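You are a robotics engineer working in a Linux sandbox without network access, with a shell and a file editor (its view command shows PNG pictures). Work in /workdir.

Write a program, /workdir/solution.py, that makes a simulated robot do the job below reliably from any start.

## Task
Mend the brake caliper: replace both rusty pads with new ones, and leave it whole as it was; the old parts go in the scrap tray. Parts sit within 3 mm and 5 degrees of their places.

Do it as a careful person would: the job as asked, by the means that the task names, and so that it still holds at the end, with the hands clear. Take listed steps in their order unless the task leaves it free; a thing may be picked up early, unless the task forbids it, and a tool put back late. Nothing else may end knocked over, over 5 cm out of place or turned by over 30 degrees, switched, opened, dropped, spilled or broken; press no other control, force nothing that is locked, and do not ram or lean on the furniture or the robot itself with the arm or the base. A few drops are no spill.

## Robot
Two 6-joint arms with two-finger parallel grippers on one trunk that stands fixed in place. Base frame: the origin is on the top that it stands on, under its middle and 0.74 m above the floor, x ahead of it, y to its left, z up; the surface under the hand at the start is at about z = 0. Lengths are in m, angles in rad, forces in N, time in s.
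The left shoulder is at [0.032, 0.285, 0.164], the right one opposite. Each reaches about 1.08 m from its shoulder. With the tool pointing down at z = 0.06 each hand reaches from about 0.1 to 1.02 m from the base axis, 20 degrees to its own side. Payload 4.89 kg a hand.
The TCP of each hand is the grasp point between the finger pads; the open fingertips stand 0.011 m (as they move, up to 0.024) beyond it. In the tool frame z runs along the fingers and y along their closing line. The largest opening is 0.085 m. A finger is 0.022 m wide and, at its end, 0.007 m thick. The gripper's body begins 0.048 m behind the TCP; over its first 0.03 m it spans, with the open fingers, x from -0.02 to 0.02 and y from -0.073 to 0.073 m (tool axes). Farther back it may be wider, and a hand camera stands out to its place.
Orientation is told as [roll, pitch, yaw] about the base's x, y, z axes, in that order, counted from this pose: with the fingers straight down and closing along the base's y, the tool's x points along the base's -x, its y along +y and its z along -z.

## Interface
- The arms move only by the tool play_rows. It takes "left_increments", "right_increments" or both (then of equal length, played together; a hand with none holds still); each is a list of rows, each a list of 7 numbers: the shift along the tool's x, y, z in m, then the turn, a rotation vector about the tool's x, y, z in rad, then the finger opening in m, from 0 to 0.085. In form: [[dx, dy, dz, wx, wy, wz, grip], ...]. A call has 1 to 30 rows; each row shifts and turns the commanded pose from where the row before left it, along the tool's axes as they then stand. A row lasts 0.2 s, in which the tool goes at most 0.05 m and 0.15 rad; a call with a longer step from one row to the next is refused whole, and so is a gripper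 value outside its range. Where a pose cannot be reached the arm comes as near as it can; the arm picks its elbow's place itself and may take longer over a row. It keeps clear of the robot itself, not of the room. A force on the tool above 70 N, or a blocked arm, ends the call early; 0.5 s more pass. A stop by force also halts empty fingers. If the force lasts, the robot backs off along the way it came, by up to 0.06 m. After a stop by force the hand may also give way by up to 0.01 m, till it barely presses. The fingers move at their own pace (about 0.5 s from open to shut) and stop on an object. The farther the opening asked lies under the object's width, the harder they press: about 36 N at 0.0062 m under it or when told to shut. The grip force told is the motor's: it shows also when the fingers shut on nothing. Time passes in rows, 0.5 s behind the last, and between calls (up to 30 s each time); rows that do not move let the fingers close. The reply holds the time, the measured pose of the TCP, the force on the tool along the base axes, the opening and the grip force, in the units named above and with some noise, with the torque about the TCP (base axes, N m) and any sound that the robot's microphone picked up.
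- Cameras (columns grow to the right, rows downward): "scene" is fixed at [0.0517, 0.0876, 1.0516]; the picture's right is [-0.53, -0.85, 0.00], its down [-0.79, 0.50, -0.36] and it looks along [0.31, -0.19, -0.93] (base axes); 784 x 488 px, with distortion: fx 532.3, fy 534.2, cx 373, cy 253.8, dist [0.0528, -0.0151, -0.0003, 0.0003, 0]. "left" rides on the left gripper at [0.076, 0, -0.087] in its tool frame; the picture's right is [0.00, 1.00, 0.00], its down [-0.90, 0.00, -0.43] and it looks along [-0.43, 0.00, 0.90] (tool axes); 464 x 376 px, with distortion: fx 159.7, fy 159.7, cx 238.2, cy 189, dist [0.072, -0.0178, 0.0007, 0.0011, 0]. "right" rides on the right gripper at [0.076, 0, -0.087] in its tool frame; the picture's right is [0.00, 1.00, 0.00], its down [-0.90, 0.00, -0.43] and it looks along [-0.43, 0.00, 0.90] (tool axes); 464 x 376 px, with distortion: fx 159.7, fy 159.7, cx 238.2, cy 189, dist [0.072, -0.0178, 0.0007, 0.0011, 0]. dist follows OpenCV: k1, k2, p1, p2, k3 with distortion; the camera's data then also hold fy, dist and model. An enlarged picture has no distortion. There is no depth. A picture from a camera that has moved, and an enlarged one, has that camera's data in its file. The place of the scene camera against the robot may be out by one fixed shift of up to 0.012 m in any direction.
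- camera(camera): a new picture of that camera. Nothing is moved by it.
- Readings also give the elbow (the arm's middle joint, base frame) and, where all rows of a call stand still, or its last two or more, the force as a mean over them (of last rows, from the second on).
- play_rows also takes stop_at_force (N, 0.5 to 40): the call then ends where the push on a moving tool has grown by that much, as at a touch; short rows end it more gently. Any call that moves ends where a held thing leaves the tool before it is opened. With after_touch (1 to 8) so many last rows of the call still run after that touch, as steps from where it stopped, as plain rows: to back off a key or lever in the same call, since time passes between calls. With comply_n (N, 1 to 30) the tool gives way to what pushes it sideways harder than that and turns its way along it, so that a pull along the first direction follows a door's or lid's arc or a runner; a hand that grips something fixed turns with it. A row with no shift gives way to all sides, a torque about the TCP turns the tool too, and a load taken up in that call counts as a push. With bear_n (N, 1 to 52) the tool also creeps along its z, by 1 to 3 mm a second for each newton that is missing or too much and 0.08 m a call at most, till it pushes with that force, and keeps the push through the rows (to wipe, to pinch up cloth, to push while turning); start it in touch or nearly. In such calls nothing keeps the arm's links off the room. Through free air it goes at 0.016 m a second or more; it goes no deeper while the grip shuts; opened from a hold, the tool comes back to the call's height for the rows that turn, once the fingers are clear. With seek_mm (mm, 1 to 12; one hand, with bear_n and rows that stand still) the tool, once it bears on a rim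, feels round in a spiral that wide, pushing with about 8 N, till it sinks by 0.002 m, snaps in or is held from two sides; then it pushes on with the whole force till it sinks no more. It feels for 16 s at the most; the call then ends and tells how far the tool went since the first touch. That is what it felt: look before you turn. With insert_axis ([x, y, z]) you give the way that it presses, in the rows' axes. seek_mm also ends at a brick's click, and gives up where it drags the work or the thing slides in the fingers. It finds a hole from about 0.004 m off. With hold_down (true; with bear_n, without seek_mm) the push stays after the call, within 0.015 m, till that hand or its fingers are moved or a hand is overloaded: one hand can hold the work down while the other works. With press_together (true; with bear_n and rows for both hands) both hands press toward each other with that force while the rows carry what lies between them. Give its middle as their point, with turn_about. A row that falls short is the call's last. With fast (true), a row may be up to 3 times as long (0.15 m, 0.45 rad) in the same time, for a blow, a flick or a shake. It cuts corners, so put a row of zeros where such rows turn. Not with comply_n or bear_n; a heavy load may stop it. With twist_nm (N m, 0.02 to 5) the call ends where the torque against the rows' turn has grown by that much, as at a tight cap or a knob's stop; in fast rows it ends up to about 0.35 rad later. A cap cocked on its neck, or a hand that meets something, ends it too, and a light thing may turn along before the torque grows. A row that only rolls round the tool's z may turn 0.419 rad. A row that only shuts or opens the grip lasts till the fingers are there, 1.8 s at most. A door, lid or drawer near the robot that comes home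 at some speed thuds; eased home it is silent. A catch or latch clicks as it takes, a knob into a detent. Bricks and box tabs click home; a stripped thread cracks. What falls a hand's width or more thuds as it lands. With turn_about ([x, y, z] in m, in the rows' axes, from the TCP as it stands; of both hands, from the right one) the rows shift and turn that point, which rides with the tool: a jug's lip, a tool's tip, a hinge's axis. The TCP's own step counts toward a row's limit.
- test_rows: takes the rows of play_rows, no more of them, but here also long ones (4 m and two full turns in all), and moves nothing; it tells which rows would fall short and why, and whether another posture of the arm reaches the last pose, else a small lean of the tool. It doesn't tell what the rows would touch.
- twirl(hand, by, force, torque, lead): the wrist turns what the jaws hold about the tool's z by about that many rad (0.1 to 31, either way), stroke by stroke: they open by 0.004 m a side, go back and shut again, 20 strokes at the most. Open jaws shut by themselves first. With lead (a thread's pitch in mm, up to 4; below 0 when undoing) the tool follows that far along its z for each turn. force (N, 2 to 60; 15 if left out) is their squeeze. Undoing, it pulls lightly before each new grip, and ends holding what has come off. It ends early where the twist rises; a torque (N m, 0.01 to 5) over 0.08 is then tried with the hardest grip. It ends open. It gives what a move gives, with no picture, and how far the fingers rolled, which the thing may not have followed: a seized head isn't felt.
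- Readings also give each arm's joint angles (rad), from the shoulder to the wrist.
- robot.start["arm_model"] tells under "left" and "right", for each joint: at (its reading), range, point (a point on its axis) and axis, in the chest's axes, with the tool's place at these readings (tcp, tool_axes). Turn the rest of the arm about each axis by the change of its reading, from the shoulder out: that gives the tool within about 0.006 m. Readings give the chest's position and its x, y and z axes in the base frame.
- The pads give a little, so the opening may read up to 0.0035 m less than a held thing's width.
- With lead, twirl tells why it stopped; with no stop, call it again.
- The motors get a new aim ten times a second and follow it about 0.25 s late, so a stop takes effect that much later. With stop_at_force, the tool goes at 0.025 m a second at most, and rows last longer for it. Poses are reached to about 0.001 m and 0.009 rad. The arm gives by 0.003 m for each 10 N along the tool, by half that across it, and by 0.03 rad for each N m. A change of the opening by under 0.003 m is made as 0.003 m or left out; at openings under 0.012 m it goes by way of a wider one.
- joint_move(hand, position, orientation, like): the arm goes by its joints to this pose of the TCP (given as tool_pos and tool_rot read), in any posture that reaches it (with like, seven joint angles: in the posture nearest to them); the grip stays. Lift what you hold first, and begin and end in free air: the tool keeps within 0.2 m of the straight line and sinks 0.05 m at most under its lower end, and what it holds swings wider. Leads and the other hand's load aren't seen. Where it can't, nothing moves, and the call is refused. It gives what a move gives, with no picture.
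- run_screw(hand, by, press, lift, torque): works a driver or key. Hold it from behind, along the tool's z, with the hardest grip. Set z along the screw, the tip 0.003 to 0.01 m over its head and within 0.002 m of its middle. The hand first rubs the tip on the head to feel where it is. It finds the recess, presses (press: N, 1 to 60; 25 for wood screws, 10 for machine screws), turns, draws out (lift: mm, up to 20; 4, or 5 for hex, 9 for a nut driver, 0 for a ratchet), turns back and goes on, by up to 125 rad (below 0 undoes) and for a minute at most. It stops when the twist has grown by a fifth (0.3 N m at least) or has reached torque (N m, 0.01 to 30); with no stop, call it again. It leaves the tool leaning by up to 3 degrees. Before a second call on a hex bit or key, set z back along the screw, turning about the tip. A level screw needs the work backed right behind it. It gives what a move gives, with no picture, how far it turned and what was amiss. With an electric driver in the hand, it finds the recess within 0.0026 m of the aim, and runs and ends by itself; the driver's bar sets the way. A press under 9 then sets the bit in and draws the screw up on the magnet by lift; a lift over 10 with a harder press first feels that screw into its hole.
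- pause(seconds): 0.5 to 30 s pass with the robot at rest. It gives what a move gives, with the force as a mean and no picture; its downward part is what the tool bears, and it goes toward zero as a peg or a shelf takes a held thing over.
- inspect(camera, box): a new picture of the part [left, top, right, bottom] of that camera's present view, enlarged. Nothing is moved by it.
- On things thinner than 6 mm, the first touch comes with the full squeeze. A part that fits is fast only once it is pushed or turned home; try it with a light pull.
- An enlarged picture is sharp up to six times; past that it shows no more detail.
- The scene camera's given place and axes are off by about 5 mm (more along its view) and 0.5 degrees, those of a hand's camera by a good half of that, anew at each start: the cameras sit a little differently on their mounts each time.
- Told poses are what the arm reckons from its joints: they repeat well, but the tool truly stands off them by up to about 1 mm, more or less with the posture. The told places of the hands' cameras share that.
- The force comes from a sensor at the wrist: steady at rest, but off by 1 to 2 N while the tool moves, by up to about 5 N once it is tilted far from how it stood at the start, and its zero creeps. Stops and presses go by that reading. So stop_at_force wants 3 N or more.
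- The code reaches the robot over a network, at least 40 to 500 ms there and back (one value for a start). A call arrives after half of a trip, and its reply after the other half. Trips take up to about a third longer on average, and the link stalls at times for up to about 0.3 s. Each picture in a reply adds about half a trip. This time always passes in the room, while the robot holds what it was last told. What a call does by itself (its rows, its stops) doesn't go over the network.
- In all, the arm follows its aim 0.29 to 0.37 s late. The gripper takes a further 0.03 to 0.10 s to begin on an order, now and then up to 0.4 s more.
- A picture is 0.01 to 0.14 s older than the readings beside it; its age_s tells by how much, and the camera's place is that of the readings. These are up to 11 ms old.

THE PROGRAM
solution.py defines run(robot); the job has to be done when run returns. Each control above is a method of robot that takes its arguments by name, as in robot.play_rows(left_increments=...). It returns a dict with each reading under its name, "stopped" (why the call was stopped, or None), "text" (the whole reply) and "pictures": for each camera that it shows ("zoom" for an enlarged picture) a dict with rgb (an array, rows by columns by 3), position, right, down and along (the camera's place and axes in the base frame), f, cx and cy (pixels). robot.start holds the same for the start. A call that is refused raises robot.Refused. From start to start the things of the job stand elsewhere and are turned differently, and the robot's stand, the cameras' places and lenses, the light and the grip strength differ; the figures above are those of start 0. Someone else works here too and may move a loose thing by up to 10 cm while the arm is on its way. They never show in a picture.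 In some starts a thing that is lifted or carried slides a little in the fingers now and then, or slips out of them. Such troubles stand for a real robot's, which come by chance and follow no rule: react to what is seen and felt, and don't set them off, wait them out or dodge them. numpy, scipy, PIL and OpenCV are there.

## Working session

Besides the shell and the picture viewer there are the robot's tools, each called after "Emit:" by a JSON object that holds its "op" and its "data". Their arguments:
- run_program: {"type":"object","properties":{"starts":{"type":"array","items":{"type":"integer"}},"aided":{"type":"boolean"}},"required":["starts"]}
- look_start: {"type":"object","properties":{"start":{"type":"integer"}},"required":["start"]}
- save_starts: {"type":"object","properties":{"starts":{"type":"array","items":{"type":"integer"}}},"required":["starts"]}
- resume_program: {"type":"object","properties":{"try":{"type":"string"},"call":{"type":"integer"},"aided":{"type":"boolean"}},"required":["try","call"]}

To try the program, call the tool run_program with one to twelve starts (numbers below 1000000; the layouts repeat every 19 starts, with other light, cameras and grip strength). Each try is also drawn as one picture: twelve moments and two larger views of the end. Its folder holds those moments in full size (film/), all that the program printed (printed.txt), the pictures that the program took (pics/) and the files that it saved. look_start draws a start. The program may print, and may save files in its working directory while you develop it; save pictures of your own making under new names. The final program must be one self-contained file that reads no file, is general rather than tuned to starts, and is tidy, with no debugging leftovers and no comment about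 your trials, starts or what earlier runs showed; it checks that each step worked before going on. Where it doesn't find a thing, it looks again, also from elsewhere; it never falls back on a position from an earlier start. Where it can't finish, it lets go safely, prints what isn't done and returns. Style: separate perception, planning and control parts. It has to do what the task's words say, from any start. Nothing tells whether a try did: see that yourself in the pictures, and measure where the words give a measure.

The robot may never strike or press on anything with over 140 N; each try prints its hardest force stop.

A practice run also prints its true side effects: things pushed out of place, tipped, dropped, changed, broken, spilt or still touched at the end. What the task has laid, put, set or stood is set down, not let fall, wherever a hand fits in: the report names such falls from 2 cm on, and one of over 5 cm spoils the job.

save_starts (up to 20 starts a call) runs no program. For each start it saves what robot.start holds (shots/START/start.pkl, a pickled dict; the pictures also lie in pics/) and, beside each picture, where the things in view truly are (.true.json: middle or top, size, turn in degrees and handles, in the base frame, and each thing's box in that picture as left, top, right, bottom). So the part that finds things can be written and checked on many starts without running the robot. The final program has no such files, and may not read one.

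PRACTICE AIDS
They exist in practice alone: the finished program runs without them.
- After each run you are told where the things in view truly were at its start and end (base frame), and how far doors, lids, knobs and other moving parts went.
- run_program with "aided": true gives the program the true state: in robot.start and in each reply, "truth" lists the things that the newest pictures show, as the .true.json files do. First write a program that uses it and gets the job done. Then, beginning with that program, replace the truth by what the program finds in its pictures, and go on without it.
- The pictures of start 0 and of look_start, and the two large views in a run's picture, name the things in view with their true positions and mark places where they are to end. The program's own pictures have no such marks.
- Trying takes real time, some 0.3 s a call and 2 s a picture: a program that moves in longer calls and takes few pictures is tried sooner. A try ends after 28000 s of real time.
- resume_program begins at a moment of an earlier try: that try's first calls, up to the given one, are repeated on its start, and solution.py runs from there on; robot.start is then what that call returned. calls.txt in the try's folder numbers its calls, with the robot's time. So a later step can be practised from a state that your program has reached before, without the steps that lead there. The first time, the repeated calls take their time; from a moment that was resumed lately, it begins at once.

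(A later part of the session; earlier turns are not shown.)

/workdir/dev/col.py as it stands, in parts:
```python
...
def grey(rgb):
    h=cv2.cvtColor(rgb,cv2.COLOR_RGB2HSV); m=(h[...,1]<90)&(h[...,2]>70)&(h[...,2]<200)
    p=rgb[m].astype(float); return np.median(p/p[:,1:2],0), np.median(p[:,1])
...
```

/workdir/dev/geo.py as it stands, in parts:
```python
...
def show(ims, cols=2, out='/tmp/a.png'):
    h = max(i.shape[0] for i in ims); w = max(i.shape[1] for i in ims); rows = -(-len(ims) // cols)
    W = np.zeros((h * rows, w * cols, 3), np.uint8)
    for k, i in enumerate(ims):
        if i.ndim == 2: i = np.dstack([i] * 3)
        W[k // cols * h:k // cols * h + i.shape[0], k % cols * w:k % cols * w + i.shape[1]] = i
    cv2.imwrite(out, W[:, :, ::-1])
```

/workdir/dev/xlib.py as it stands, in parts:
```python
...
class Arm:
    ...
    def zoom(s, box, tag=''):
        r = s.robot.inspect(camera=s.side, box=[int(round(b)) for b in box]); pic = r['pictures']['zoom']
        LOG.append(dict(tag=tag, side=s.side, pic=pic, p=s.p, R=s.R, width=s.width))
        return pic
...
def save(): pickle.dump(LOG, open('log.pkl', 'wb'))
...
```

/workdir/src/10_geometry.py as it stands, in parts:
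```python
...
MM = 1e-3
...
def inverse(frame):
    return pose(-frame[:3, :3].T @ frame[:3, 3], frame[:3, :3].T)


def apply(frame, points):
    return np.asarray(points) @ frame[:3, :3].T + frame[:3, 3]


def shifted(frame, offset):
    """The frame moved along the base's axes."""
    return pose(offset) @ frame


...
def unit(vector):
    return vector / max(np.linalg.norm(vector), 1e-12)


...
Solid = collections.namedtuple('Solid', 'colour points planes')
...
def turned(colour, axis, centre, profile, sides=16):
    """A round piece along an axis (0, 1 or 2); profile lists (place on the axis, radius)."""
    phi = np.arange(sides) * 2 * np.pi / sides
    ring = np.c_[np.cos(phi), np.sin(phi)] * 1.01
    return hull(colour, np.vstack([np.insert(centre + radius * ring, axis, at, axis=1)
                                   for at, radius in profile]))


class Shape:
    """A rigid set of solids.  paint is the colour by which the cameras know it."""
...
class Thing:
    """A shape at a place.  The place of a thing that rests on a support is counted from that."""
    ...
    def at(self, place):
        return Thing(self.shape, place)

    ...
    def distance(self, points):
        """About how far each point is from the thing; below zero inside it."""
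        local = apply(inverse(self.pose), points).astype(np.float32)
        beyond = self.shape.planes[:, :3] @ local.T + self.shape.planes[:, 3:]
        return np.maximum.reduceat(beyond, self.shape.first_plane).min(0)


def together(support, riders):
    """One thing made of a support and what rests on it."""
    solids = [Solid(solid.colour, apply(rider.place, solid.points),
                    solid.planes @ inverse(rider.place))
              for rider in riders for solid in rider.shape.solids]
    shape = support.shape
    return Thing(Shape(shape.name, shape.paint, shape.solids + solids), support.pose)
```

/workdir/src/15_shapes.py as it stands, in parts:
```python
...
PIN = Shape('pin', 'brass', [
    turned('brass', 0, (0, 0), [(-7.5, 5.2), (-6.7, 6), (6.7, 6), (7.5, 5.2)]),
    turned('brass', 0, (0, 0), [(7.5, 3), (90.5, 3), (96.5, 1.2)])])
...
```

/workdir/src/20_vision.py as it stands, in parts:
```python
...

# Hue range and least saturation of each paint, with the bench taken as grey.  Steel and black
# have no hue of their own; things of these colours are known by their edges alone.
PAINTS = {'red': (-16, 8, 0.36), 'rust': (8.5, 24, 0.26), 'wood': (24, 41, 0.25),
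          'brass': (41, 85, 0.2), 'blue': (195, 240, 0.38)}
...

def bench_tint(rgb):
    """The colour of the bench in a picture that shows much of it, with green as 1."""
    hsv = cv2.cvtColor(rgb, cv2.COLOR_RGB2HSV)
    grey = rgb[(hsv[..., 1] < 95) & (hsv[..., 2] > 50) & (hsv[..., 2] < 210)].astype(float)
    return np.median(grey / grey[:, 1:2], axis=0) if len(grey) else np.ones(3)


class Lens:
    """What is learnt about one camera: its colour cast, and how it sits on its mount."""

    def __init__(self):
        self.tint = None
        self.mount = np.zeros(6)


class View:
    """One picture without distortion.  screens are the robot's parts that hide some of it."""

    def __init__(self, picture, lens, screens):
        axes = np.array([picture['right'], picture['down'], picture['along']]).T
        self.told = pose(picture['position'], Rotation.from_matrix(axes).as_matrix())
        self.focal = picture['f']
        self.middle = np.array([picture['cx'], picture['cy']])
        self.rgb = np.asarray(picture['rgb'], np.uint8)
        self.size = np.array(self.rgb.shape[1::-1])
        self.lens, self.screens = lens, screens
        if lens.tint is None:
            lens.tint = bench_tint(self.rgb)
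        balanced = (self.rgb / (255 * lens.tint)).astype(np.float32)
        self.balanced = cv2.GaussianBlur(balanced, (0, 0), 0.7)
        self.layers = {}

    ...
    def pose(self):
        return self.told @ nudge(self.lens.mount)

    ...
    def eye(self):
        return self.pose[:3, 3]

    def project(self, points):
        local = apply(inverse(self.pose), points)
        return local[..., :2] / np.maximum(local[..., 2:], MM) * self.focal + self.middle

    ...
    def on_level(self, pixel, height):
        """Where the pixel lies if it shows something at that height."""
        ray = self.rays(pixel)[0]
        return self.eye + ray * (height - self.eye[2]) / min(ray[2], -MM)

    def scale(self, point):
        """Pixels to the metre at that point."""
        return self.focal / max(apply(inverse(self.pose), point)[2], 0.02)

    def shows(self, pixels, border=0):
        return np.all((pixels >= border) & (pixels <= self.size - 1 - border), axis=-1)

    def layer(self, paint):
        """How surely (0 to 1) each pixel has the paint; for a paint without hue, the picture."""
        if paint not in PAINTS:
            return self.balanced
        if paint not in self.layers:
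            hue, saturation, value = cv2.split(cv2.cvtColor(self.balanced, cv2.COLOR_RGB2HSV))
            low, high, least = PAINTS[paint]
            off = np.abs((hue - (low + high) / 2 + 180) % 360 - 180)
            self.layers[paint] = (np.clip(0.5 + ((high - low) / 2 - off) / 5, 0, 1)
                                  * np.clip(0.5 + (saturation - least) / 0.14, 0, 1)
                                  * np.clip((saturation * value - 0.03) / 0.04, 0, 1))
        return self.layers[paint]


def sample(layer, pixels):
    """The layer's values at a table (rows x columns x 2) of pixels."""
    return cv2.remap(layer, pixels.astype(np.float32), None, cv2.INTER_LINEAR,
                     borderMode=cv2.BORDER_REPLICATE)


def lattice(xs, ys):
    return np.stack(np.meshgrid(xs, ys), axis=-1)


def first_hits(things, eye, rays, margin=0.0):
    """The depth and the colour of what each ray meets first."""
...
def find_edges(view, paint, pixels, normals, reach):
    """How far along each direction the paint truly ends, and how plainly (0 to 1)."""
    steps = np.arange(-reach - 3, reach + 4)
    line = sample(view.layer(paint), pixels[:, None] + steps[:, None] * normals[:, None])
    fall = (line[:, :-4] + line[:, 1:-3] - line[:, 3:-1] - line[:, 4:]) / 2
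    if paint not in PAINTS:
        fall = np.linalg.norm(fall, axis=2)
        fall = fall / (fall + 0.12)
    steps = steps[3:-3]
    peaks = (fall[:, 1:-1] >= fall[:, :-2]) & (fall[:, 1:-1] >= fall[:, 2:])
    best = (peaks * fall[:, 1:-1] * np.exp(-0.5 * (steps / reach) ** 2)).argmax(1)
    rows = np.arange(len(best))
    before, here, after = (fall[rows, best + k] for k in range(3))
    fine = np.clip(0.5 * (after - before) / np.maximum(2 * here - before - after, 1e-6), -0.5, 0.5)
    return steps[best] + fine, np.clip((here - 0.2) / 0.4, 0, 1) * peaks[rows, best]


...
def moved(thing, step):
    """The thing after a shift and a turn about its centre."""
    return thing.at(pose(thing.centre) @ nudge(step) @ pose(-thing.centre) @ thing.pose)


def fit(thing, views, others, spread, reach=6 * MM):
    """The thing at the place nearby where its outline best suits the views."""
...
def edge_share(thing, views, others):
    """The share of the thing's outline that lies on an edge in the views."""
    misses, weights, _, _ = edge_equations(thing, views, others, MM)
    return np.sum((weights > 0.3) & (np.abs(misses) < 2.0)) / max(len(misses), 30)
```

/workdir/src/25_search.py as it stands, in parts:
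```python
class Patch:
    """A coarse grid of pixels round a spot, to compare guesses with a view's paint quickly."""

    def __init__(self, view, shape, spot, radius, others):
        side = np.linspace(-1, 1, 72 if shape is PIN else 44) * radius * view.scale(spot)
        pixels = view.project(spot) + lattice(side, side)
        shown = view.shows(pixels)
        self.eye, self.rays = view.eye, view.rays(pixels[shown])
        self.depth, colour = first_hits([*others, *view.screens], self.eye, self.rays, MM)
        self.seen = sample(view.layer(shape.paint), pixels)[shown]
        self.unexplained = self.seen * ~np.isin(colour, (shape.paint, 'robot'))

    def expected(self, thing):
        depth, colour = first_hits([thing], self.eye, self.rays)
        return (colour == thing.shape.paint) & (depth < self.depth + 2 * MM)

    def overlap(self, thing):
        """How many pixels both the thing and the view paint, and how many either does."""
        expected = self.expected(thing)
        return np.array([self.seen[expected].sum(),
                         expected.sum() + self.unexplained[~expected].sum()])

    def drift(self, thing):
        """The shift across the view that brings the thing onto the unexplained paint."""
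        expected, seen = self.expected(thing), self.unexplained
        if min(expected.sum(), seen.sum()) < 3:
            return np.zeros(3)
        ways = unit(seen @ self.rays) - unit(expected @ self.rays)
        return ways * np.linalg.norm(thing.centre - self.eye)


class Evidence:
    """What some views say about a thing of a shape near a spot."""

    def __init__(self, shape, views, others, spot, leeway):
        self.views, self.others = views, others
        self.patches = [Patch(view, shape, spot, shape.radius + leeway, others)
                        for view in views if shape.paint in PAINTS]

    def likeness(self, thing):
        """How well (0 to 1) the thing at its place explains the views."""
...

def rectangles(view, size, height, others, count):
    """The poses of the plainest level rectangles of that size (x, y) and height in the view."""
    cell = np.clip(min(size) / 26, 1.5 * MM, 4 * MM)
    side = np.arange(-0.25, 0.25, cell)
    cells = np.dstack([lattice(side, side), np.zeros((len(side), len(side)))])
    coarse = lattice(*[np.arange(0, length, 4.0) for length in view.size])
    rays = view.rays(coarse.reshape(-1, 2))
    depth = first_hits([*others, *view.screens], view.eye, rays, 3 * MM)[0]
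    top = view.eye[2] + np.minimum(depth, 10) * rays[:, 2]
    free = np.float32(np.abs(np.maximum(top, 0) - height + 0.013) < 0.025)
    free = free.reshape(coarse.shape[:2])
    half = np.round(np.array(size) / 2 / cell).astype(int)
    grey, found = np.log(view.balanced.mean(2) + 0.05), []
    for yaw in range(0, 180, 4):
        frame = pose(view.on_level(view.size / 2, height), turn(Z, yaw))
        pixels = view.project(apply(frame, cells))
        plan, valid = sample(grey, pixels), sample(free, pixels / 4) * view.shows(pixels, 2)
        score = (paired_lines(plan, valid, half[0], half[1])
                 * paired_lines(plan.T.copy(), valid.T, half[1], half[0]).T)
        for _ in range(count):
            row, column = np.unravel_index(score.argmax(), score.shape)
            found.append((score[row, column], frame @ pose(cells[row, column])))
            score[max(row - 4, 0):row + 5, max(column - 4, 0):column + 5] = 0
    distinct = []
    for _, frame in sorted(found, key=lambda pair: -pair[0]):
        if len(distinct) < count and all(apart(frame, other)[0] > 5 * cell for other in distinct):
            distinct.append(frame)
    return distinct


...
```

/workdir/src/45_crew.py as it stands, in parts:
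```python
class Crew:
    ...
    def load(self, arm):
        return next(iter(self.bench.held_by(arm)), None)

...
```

View /tmp/a.png

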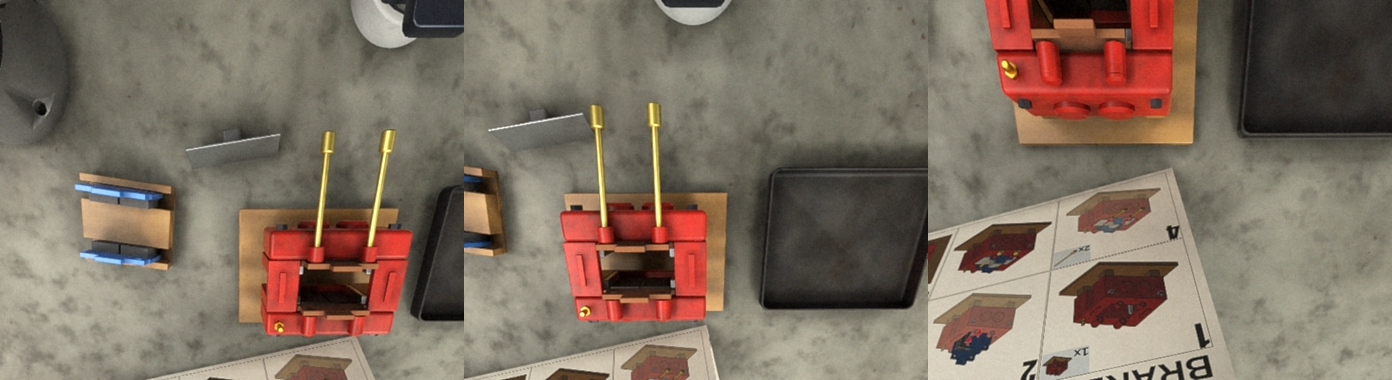

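```bash
cd /workdir && cat > /tmp/c.py <<'E'
import numpy as np, cv2, json, sys
sys.path.insert(0,'/workdir')
exec(''.join(open(f'/workdir/src/{f}').read() for f in ['10_geometry.py','15_shapes.py','20_vision.py']))
def bl(rgb):
    t=bench_tint(rgb); b=cv2.GaussianBlur((rgb/t).astype(np.float32),(0,0),1.2)+5
    return np.log(b[...,2]/np.sqrt(b[...,0]*b[...,1]))
ims=[]
for f in ['131','146','114']:
    rgb=cv2.imread(f'runs/013_start3/pics/{f}_zoom.png')[...,::-1].copy()
    ims.append(cv2.resize(np.clip(128+bl(rgb)*600,0,255).astype(np.uint8),(464,380)))
top=cv2.cvtColor(np.hstack(ims),cv2.COLOR_GRAY2BGR)
row=[]
for s in range(19):
    rgb=cv2.imread(f'shots/{s}/pics/000_scene.png')[...,::-1].copy()
    T=json.load(open(f'shots/{s}/pics/000_scene.true.json'))['things']
    b=[t for t in T if t['name']=='scrap tray'][0]['box']; cx,cy=(b[0]+b[2])//2,(b[1]+b[3])//2
    tr=np.median(rgb[cy-15:cy+15,cx-15:cx+15].reshape(-1,3),0)
    be=np.median(rgb[380:440,330:400].reshape(-1,3),0)
    print(s,tr,be,np.round(np.log(tr[2]/tr[1]/be[2]*be[1]),2),np.round(np.log(tr[0]/tr[1]/be[0]*be[1]),2))
    row.append(cv2.resize(rgb[200:488,130:530,::-1],(198,143)))
row+= [row[0]*0]*2
g=np.vstack([np.hstack(row[i*7:i*7+7]) for i in range(3)])
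cv2.imwrite('/tmp/a.png',np.vstack([top[:,:g.shape[1]],g]))
E
python /tmp/c.py
```

```text
0 [70. 57. 47.] [110.  96.  77.] 0.03 0.07
1 [98.5 86.  75. ] [99. 89. 75.] 0.03 0.03Traceback (most recent call last):
  File "/tmp/c.py", line 16, in <module>
    b=[t for t in T if t['name']=='scrap tray'][0]['box']; cx,cy=(b[0]+b[2])//2,(b[1]+b[3])//2
      ~~~~~~~~~~~~~~~~~~~~~~~~~~~~~~~~~~~~~~~~~^^^
IndexError: list index out of range
```

View /tmp/a.png

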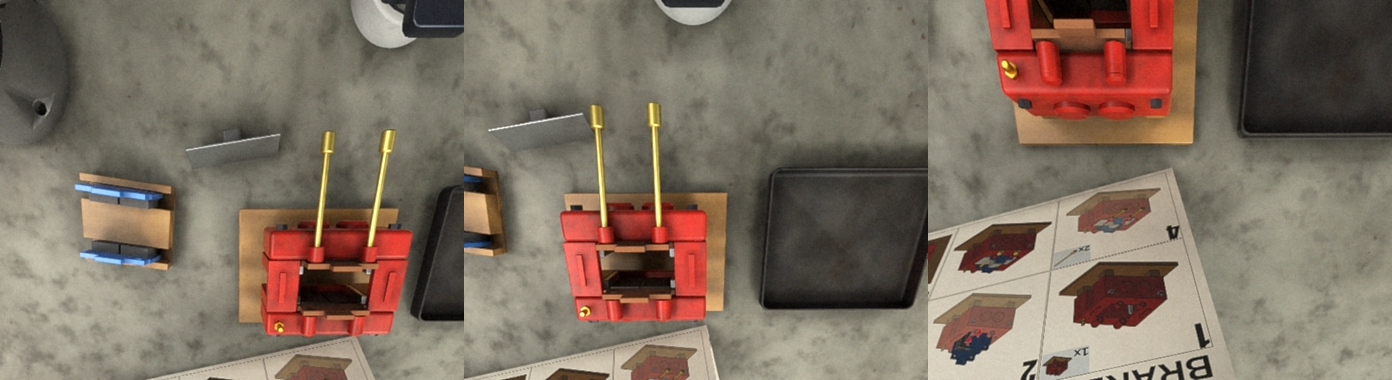

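```bash
cd /workdir && sed -i -e '/T=json/d;/b=\[t for/d;/tr=np/d;/be=np/d;/print(s,tr/d' /tmp/c.py && python /tmp/c.py && echo ok
```

```text
ok
```

View /tmp/a.png

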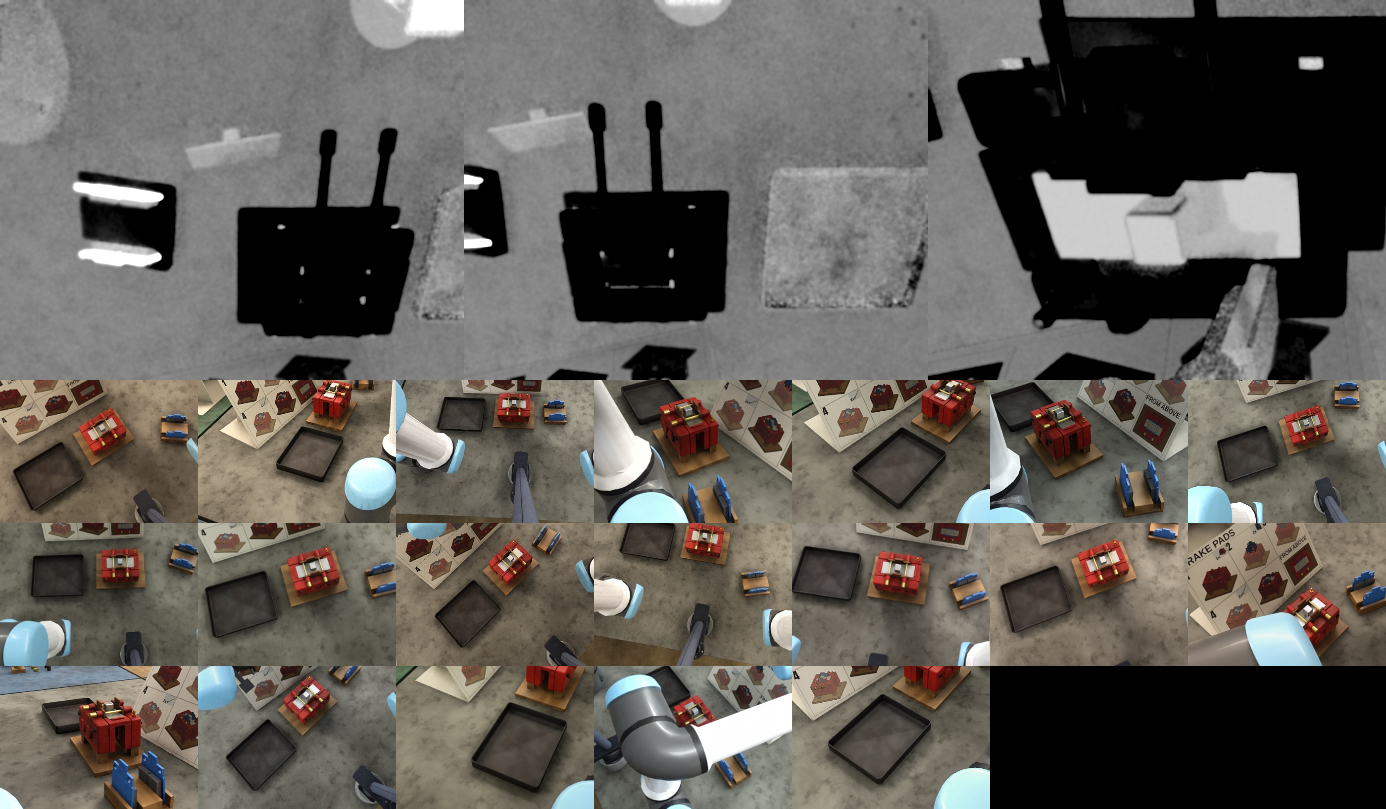

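```bash
cd /workdir && cat > /tmp/c.py <<'E'
import numpy as np, cv2, json, sys
exec(''.join(open(f'/workdir/src/{f}').read() for f in ['10_geometry.py','15_shapes.py','20_vision.py']))
def bl(rgb):
    t=bench_tint(rgb); b=cv2.GaussianBlur((rgb/t).astype(np.float32),(0,0),1.0)+5
    return np.log(b[...,2]/np.sqrt(b[...,0]*b[...,1]))
row=[]
for s in range(19):
    rgb=cv2.imread(f'shots/{s}/pics/000_scene.png')[...,::-1].copy()[200:488,130:530].copy()
    row.append(cv2.resize(np.clip(128+bl(rgb)*600,0,255).astype(np.uint8),(280,200)))
row+= [row[0]*0]
g=np.vstack([np.hstack(row[i*5:i*5+5]) for i in range(4)])
cv2.imwrite('/tmp/a.png',g)
E
python /tmp/c.py
```

```text
(no output)
```

View /tmp/a.png

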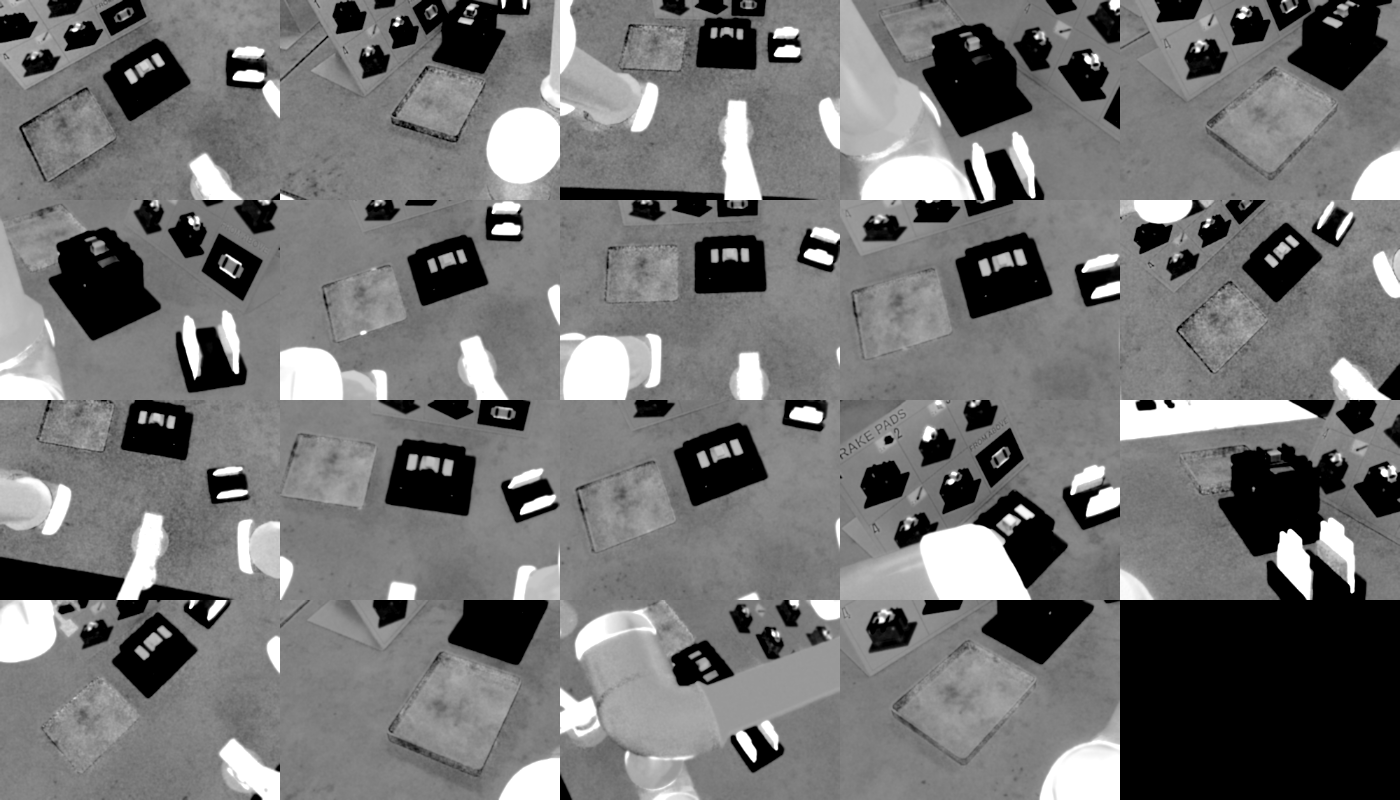

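```bash
cd /workdir && cat > /tmp/c.py <<'E'
import numpy as np, cv2, json, sys, glob
np.set_printoptions(precision=3,suppress=True)
exec(''.join(open(f'/workdir/src/{f}').read() for f in ['10_geometry.py','15_shapes.py','20_vision.py']))
for run in ['013_start3','011_start0']:
  out=[]
  for f in sorted(glob.glob(f'runs/{run}/pics/*zoom.png'))[:34]:
    rgb=cv2.imread(f)[...,::-1].copy(); j=json.load(open(f[:-3]+'json'))
    t=bench_tint(rgb); out.append(f"{f[-12:-9]}:{np.log(t[2]/np.sqrt(t[0])):.3f}")
  print(' '.join(out))
print(j)
E
python /tmp/c.py
```

```text
004:-0.137 005:-0.135 008:-0.133 009:-0.133 013:-0.100 016:-0.092 018:-0.094 021:-0.096 024:-0.096 027:-0.099 031:-0.135 034:-0.137 036:-0.135 039:-0.145 042:-0.136 058:-0.134 060:-0.131 079:-0.140 081:-0.138 084:-0.134 086:-0.134 103:-0.139 105:-0.144 114:-0.131 117:-0.133 131:-0.135 134:-0.148 137:-0.148 139:-0.138 140:-0.136 141:-0.131 142:-0.129 143:-0.134 146:-0.137

{'position': [0.2203, 0.0011, 0.4499], 'right': [0.0015, 1.0, 0.0001], 'down': [0.9037, -0.0013, 0.4282], 'along': [0.4282, -0.0006, -0.9037], 'f': 314.2, 'cx': 232.8, 'cy': 357.6, 'age_s': 0.124}
```

```bash
cd /workdir && git init -q 2>/dev/null; printf 'runs\nshots\npics\nstart0\n__pycache__\n' > .gitignore; git add -A >/dev/null 2>&1; git -c user.name=me -c user.email=me@x commit -qm "first version" 2>&1 | tail -1
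python - <<'E'
import re
def sub(f, a, b, n=1):
    s=open(f).read(); assert a in s, (f,a); open(f,'w').write(s.replace(a,b,n))
f='src/10_geometry.py'
sub(f,'''    """One thing made of a support and what rests on it."""
    solids = [Solid(solid.colour, apply(rider.place, solid.points),
                    solid.planes @ inverse(rider.place))
              for rider in riders for solid in rider.shape.solids]
    shape = support.shape
    return Thing(Shape(shape.name, shape.paint, shape.solids + solids), support.pose)
''','''    """One thing made of a support and what rests on it, whose colour is left open."""
    solids = [Solid('any', apply(rider.place, solid.points), solid.planes @ inverse(rider.place))
              for rider in riders for solid in rider.shape.solids]
    shape = support.shape
    return Thing(Shape(shape.name, shape.paint, shape.solids + solids), support.pose)


def grounded(shape, place, height):
    """The place raised or lowered till the shape's lowest point is at that height."""
    return shifted(place, (height - Thing(shape, place).foot) * Z)


def gap(points, obstacles):
    """The least distance from the points to the bench or an obstacle."""
    least = points[:, 2].min()
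    for thing in obstacles:
        near = np.linalg.norm(points - thing.centre, axis=1) < thing.shape.radius + max(least, 0)
        if near.any():
            least = min(least, thing.distance(points[near]).min())
    return least
''')
f='src/15_shapes.py'
s=open(f).read().replace("'robot'","'any'"); open(f,'w').write(s)
sub(f,"[turned('any', 2, (0, 0), [(0, 65), (900, 65)], 8)]","[turned('any', 2, (0, 0), [(0, 50), (900, 50)], 8)]")
f='src/20_vision.py'
s=open(f).read()
a=s.index('# Hue range'); b=s.index('def bench_tint')
s=s[:a]+'''# Hue range and least saturation of the paints, with the bench taken as grey.
HUES = {'red': (-16, 8, 0.36), 'rust': (8.5, 24, 0.26), 'wood': (24, 41, 0.25),
        'brass': (41, 85, 0.2), 'blue': (195, 240, 0.38)}
# The colours that may be taken for a paint.
LOOKALIKES = {paint: (paint, 'any') for paint in HUES}
LOOKALIKES['steel'] = ('steel', 'any', 'black', 'iron', 'lining', 'blue')

# How far a fit may shift (m) and turn (rad) a thing, or a camera on its mount.
LEVEL = np.array([0.03, 0.03, 1e-5, 1e-5, 1e-5, 0.5])
UNTILTED = np.array([0.02, 0.02, 0.02, 1e-5, 1e-5, 0.3])
FREE = np.array([0.02, 0.02, 0.02, 0.3, 0.3, 0.3])
MOUNT_PLAY = np.array([0.002, 0.002, 0.003, 0.004, 0.004, 0.004])

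LEAST_LIKENESS = 0.55


'''+s[b:]
s=s.replace('''class Lens:''','''def hue_layer(balanced, low, high, least):
    hue, saturation, value = cv2.split(cv2.cvtColor(balanced, cv2.COLOR_RGB2HSV))
    off = np.abs((hue - (low + high) / 2 + 180) % 360 - 180)
    return (np.clip(0.5 + ((high - low) / 2 - off) / 5, 0, 1)
            * np.clip(0.5 + (saturation - least) / 0.14, 0, 1)
            * np.clip((saturation * value - 0.03) / 0.04, 0, 1))


def steel_layer(balanced):
    """Steel is a grey that is a little bluer than the bench."""
    red, green, blue = cv2.split(np.log(cv2.GaussianBlur(balanced, (0, 0), 1) + 0.03))
    blueness = blue - (red + green) / 2
    return (np.clip((blueness - 0.025) / 0.035, 0, 1) * np.clip((0.32 - blueness) / 0.1, 0, 1)
            * np.clip((0.2 - np.abs(red - green)) / 0.08, 0, 1))


class Lens:''')
s=s.replace('''    """One picture without distortion.  screens are the robot's parts that hide some of it."""

    def __init__(self, picture, lens, screens):''','''    """One picture without distortion.  screens are the robot's parts that hide some of it, and
    strays are the paints of missing parts, which may hide anything."""

    def __init__(self, picture, lens, screens, strays):''')
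s=s.replace("self.lens, self.screens = lens, screens","self.lens, self.screens, self.strays = lens, screens, strays")
a=s.index('    def layer(self'); b=s.index('def sample')
s=s[:a]+'''    def layer(self, paint):
        """How surely (0 to 1) each pixel has the paint."""
        if paint not in self.layers:
            self.layers[paint] = (hue_layer(self.balanced, *HUES[paint]) if paint in HUES
                                  else steel_layer(self.balanced))
        return self.layers[paint]

    @functools.cached_property
    def greys(self):
        """The layers in which the edges of things without a hue show."""
        return np.dstack([self.balanced, 0.12 * self.layer('steel')])


'''+s[b:]
s=s.replace('''    line = sample(view.layer(paint), pixels[:, None] + steps[:, None] * normals[:, None])''','''    line = sample(view.layer(paint) if paint in HUES else view.greys,
                  pixels[:, None] + steps[:, None] * normals[:, None])''')
s=s.replace("    if paint not in PAINTS:\n        fall","    if paint not in HUES:\n        fall")
open(f,'w').write(s)

f='src/25_search.py'
s=open(f).read()
b=s.index('def rectangles')
s='''class Patch:
    """A coarse grid of pixels round a spot, to compare guesses with a view's paint quickly."""

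    def __init__(self, view, shape, spot, radius, others):
        side = np.linspace(-radius, radius, 72 if shape is PIN else 48)
        pixels = view.project(spot) + lattice(side, side) * view.scale(spot)
        self.eye, self.rays = view.eye, view.rays(pixels.reshape(-1, 2))
        self.cell = (side[1] - side[0]) * view.pose[:3, :2]
        shown = view.shows(pixels)
        for paint in set(view.strays) - {shape.paint}:
            shown &= sample(view.layer(paint), pixels) < 0.5
        depth, colour = (each.reshape(shown.shape) for each in
                         first_hits([*others, *view.screens], self.eye, self.rays, MM))
        self.depth = np.where(shown, depth + 2 * MM, 0)
        self.seen = sample(view.layer(shape.paint), pixels) * shown
        self.unexplained = self.seen * ~np.isin(colour, LOOKALIKES[shape.paint])

    def expected(self, thing):
        """Where the thing would show its paint, and the surroundings where it would not."""
        depth, colour = (each.reshape(self.depth.shape)
                         for each in first_hits([thing], self.eye, self.rays))
        painted = (colour == thing.shape.paint) & (depth < self.depth)
        near = cv2.dilate(np.uint8(depth < np.inf), np.ones((13, 13))) > 0
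        return painted, near & ~painted & (colour != 'any')

    def overlap(self, thing):
        """How many cells both the thing and the view paint, and how many either does."""
        painted, bare = self.expected(thing)
        return np.array([self.seen[painted].sum(), painted.sum() + self.unexplained[bare].sum()])

    def drift(self, thing):
        """The shift across the view that best brings the thing onto the unexplained paint."""
        painted, bare = self.expected(thing)
        reach = len(painted) // 3
        match = cv2.matchTemplate(np.pad(self.unexplained, reach),
                                  np.float32(painted - 0.2 * bare), cv2.TM_CCORR)
        _, peak, _, cell = cv2.minMaxLoc(cv2.GaussianBlur(match, (0, 0), 0.7))
        return self.cell @ (np.array(cell) - reach) * (peak > 1)


class Evidence:
    """What some views say about a thing of a shape near a spot."""

    def __init__(self, shape, views, others, spot, leeway):
        self.views, self.others = views, others
        self.patches = [Patch(view, shape, spot, shape.radius + leeway, others)
                        for view in views if shape.paint in LOOKALIKES]

    def overlap(self, thing):
        """How well (0 to 1) the thing at its place covers the paint that is seen."""
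        both, either = sum(patch.overlap(thing) for patch in self.patches)
        return both / (either + 5)

    def likeness(self, thing):
        """How well (0 to 1) the thing at its place explains paint and edges."""
        edges = edge_share(thing, self.views, self.others)
        return (2 * self.overlap(thing) + edges) / 3 if self.patches else edges

    def centred(self, thing, spread):
        """The thing shifted onto the paint that it is to explain."""
        stiffness, pull = np.diag((2 * MM / spread[:3]) ** 2), np.zeros(3)
        for patch in self.patches:
            way = unit(thing.centre - patch.eye)
            across = np.eye(3) - np.outer(way, way)
            stiffness, pull = stiffness + across, pull + across @ patch.drift(thing)
        return thing.at(shifted(thing.pose, np.linalg.solve(stiffness, pull)))

    def sifted(self, guesses):
        """Better guesses from rough ones: the likeliest are turned a little, again and again."""
        chance = np.random.default_rng(0)
        guesses = [self.centred(guess, FREE) for guess in guesses]
        for kept, jolt in ((30, 0.2), (16, 0.12), (8, 0.06)):
            guesses = sorted(guesses, key=self.overlap)[-kept:]
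            guesses += [self.centred(moved(guess, np.r_[0, 0, 0, chance.normal(0, jolt, 3)]), FREE)
                        for guess in guesses for _ in range(6)]
        return guesses

    def best(self, guesses, spread):
        """The best fit from the likeliest guesses, or None if it is no good."""
        if len(guesses) > 6:
            guesses = sorted(guesses, key=self.overlap)[-(3 + len(guesses) // 20):]
        fits = [fit(guess, self.views, self.others, spread) for guess in guesses]
        found = fit(max(fits, key=self.likeness), self.views, self.others, spread, 3 * MM)
        return found if self.likeness(found) >= LEAST_LIKENESS else None


def unexplained_spots(shape, view, others):
    """The places where the view shows the shape's paint on no known thing, largest first."""
    pixels = lattice(*[np.arange(0, size, 2.0) for size in view.size])
    rays = view.rays(pixels.reshape(-1, 2))
    colour = first_hits([*others, *view.screens], view.eye, rays, 3 * MM)[1]
    known = np.isin(colour, LOOKALIKES[shape.paint]).reshape(pixels.shape[:2])
    mask = ((sample(view.layer(shape.paint), pixels) > 0.5) & ~known).astype(np.uint8)
    mask = cv2.morphologyEx(mask, cv2.MORPH_OPEN, np.ones((2, 2)))
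    count, labels = cv2.connectedComponents(cv2.dilate(mask, np.ones((7, 7))))
    spots = []
    for label in range(1, count):
        blob = pixels[(labels == label) & (mask > 0)]
        ray = view.rays(blob.mean(0))
        spot = view.on_level(blob.mean(0), 0)
        depth = first_hits(others, view.eye, ray, 0.01)[0][0]
        if np.isfinite(depth):
            spot = view.eye + depth * ray[0]
        size = 2 * np.sqrt(len(blob)) / view.scale(spot)
        if 0.2 < size / shape.radius < 2.5:
            spots.append((size, spot))
    return [spot for _, spot in sorted(spots, key=lambda pair: -pair[0])]


'''+s[b:]
open(f,'w').write(s)
E
python - <<'E'
from PIL import Image
a=Image.open('/workdir/shots/2/pics/000_scene.png').convert('RGB'); a.save('/tmp/a.png')
E
cat shots/2/pics/000_scene.json; for s in 0 1 3 5 14; do python -c "
import json; print(json.load(open('/workdir/shots/$s/pics/000_scene.json'))['position'])"; done
```

```text
bash: line 131: git: command not found
{"position": [-0.0908, 0.0038, 0.8295], "right": [0.0539, -0.9985, 0.0], "down": [-0.8946, -0.0482, -0.4443], "along": [0.4437, 0.0239, -0.8959], "f": 363.1, "cx": 373.0, "cy": 253.8, "fy": 364.4, "dist": [0.0528, -0.0151, -0.0003, 0.0003, 0], "model": "radial", "age_s": 0.033}[0.0517, 0.0876, 1.0516]
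[-0.0374, 0.9641, 0.8147]
[-0.0017, -0.7194, 0.6441]
[0.0447, -0.7368, 0.6512]
[0.0985, -0.6723, 0.4152]
```

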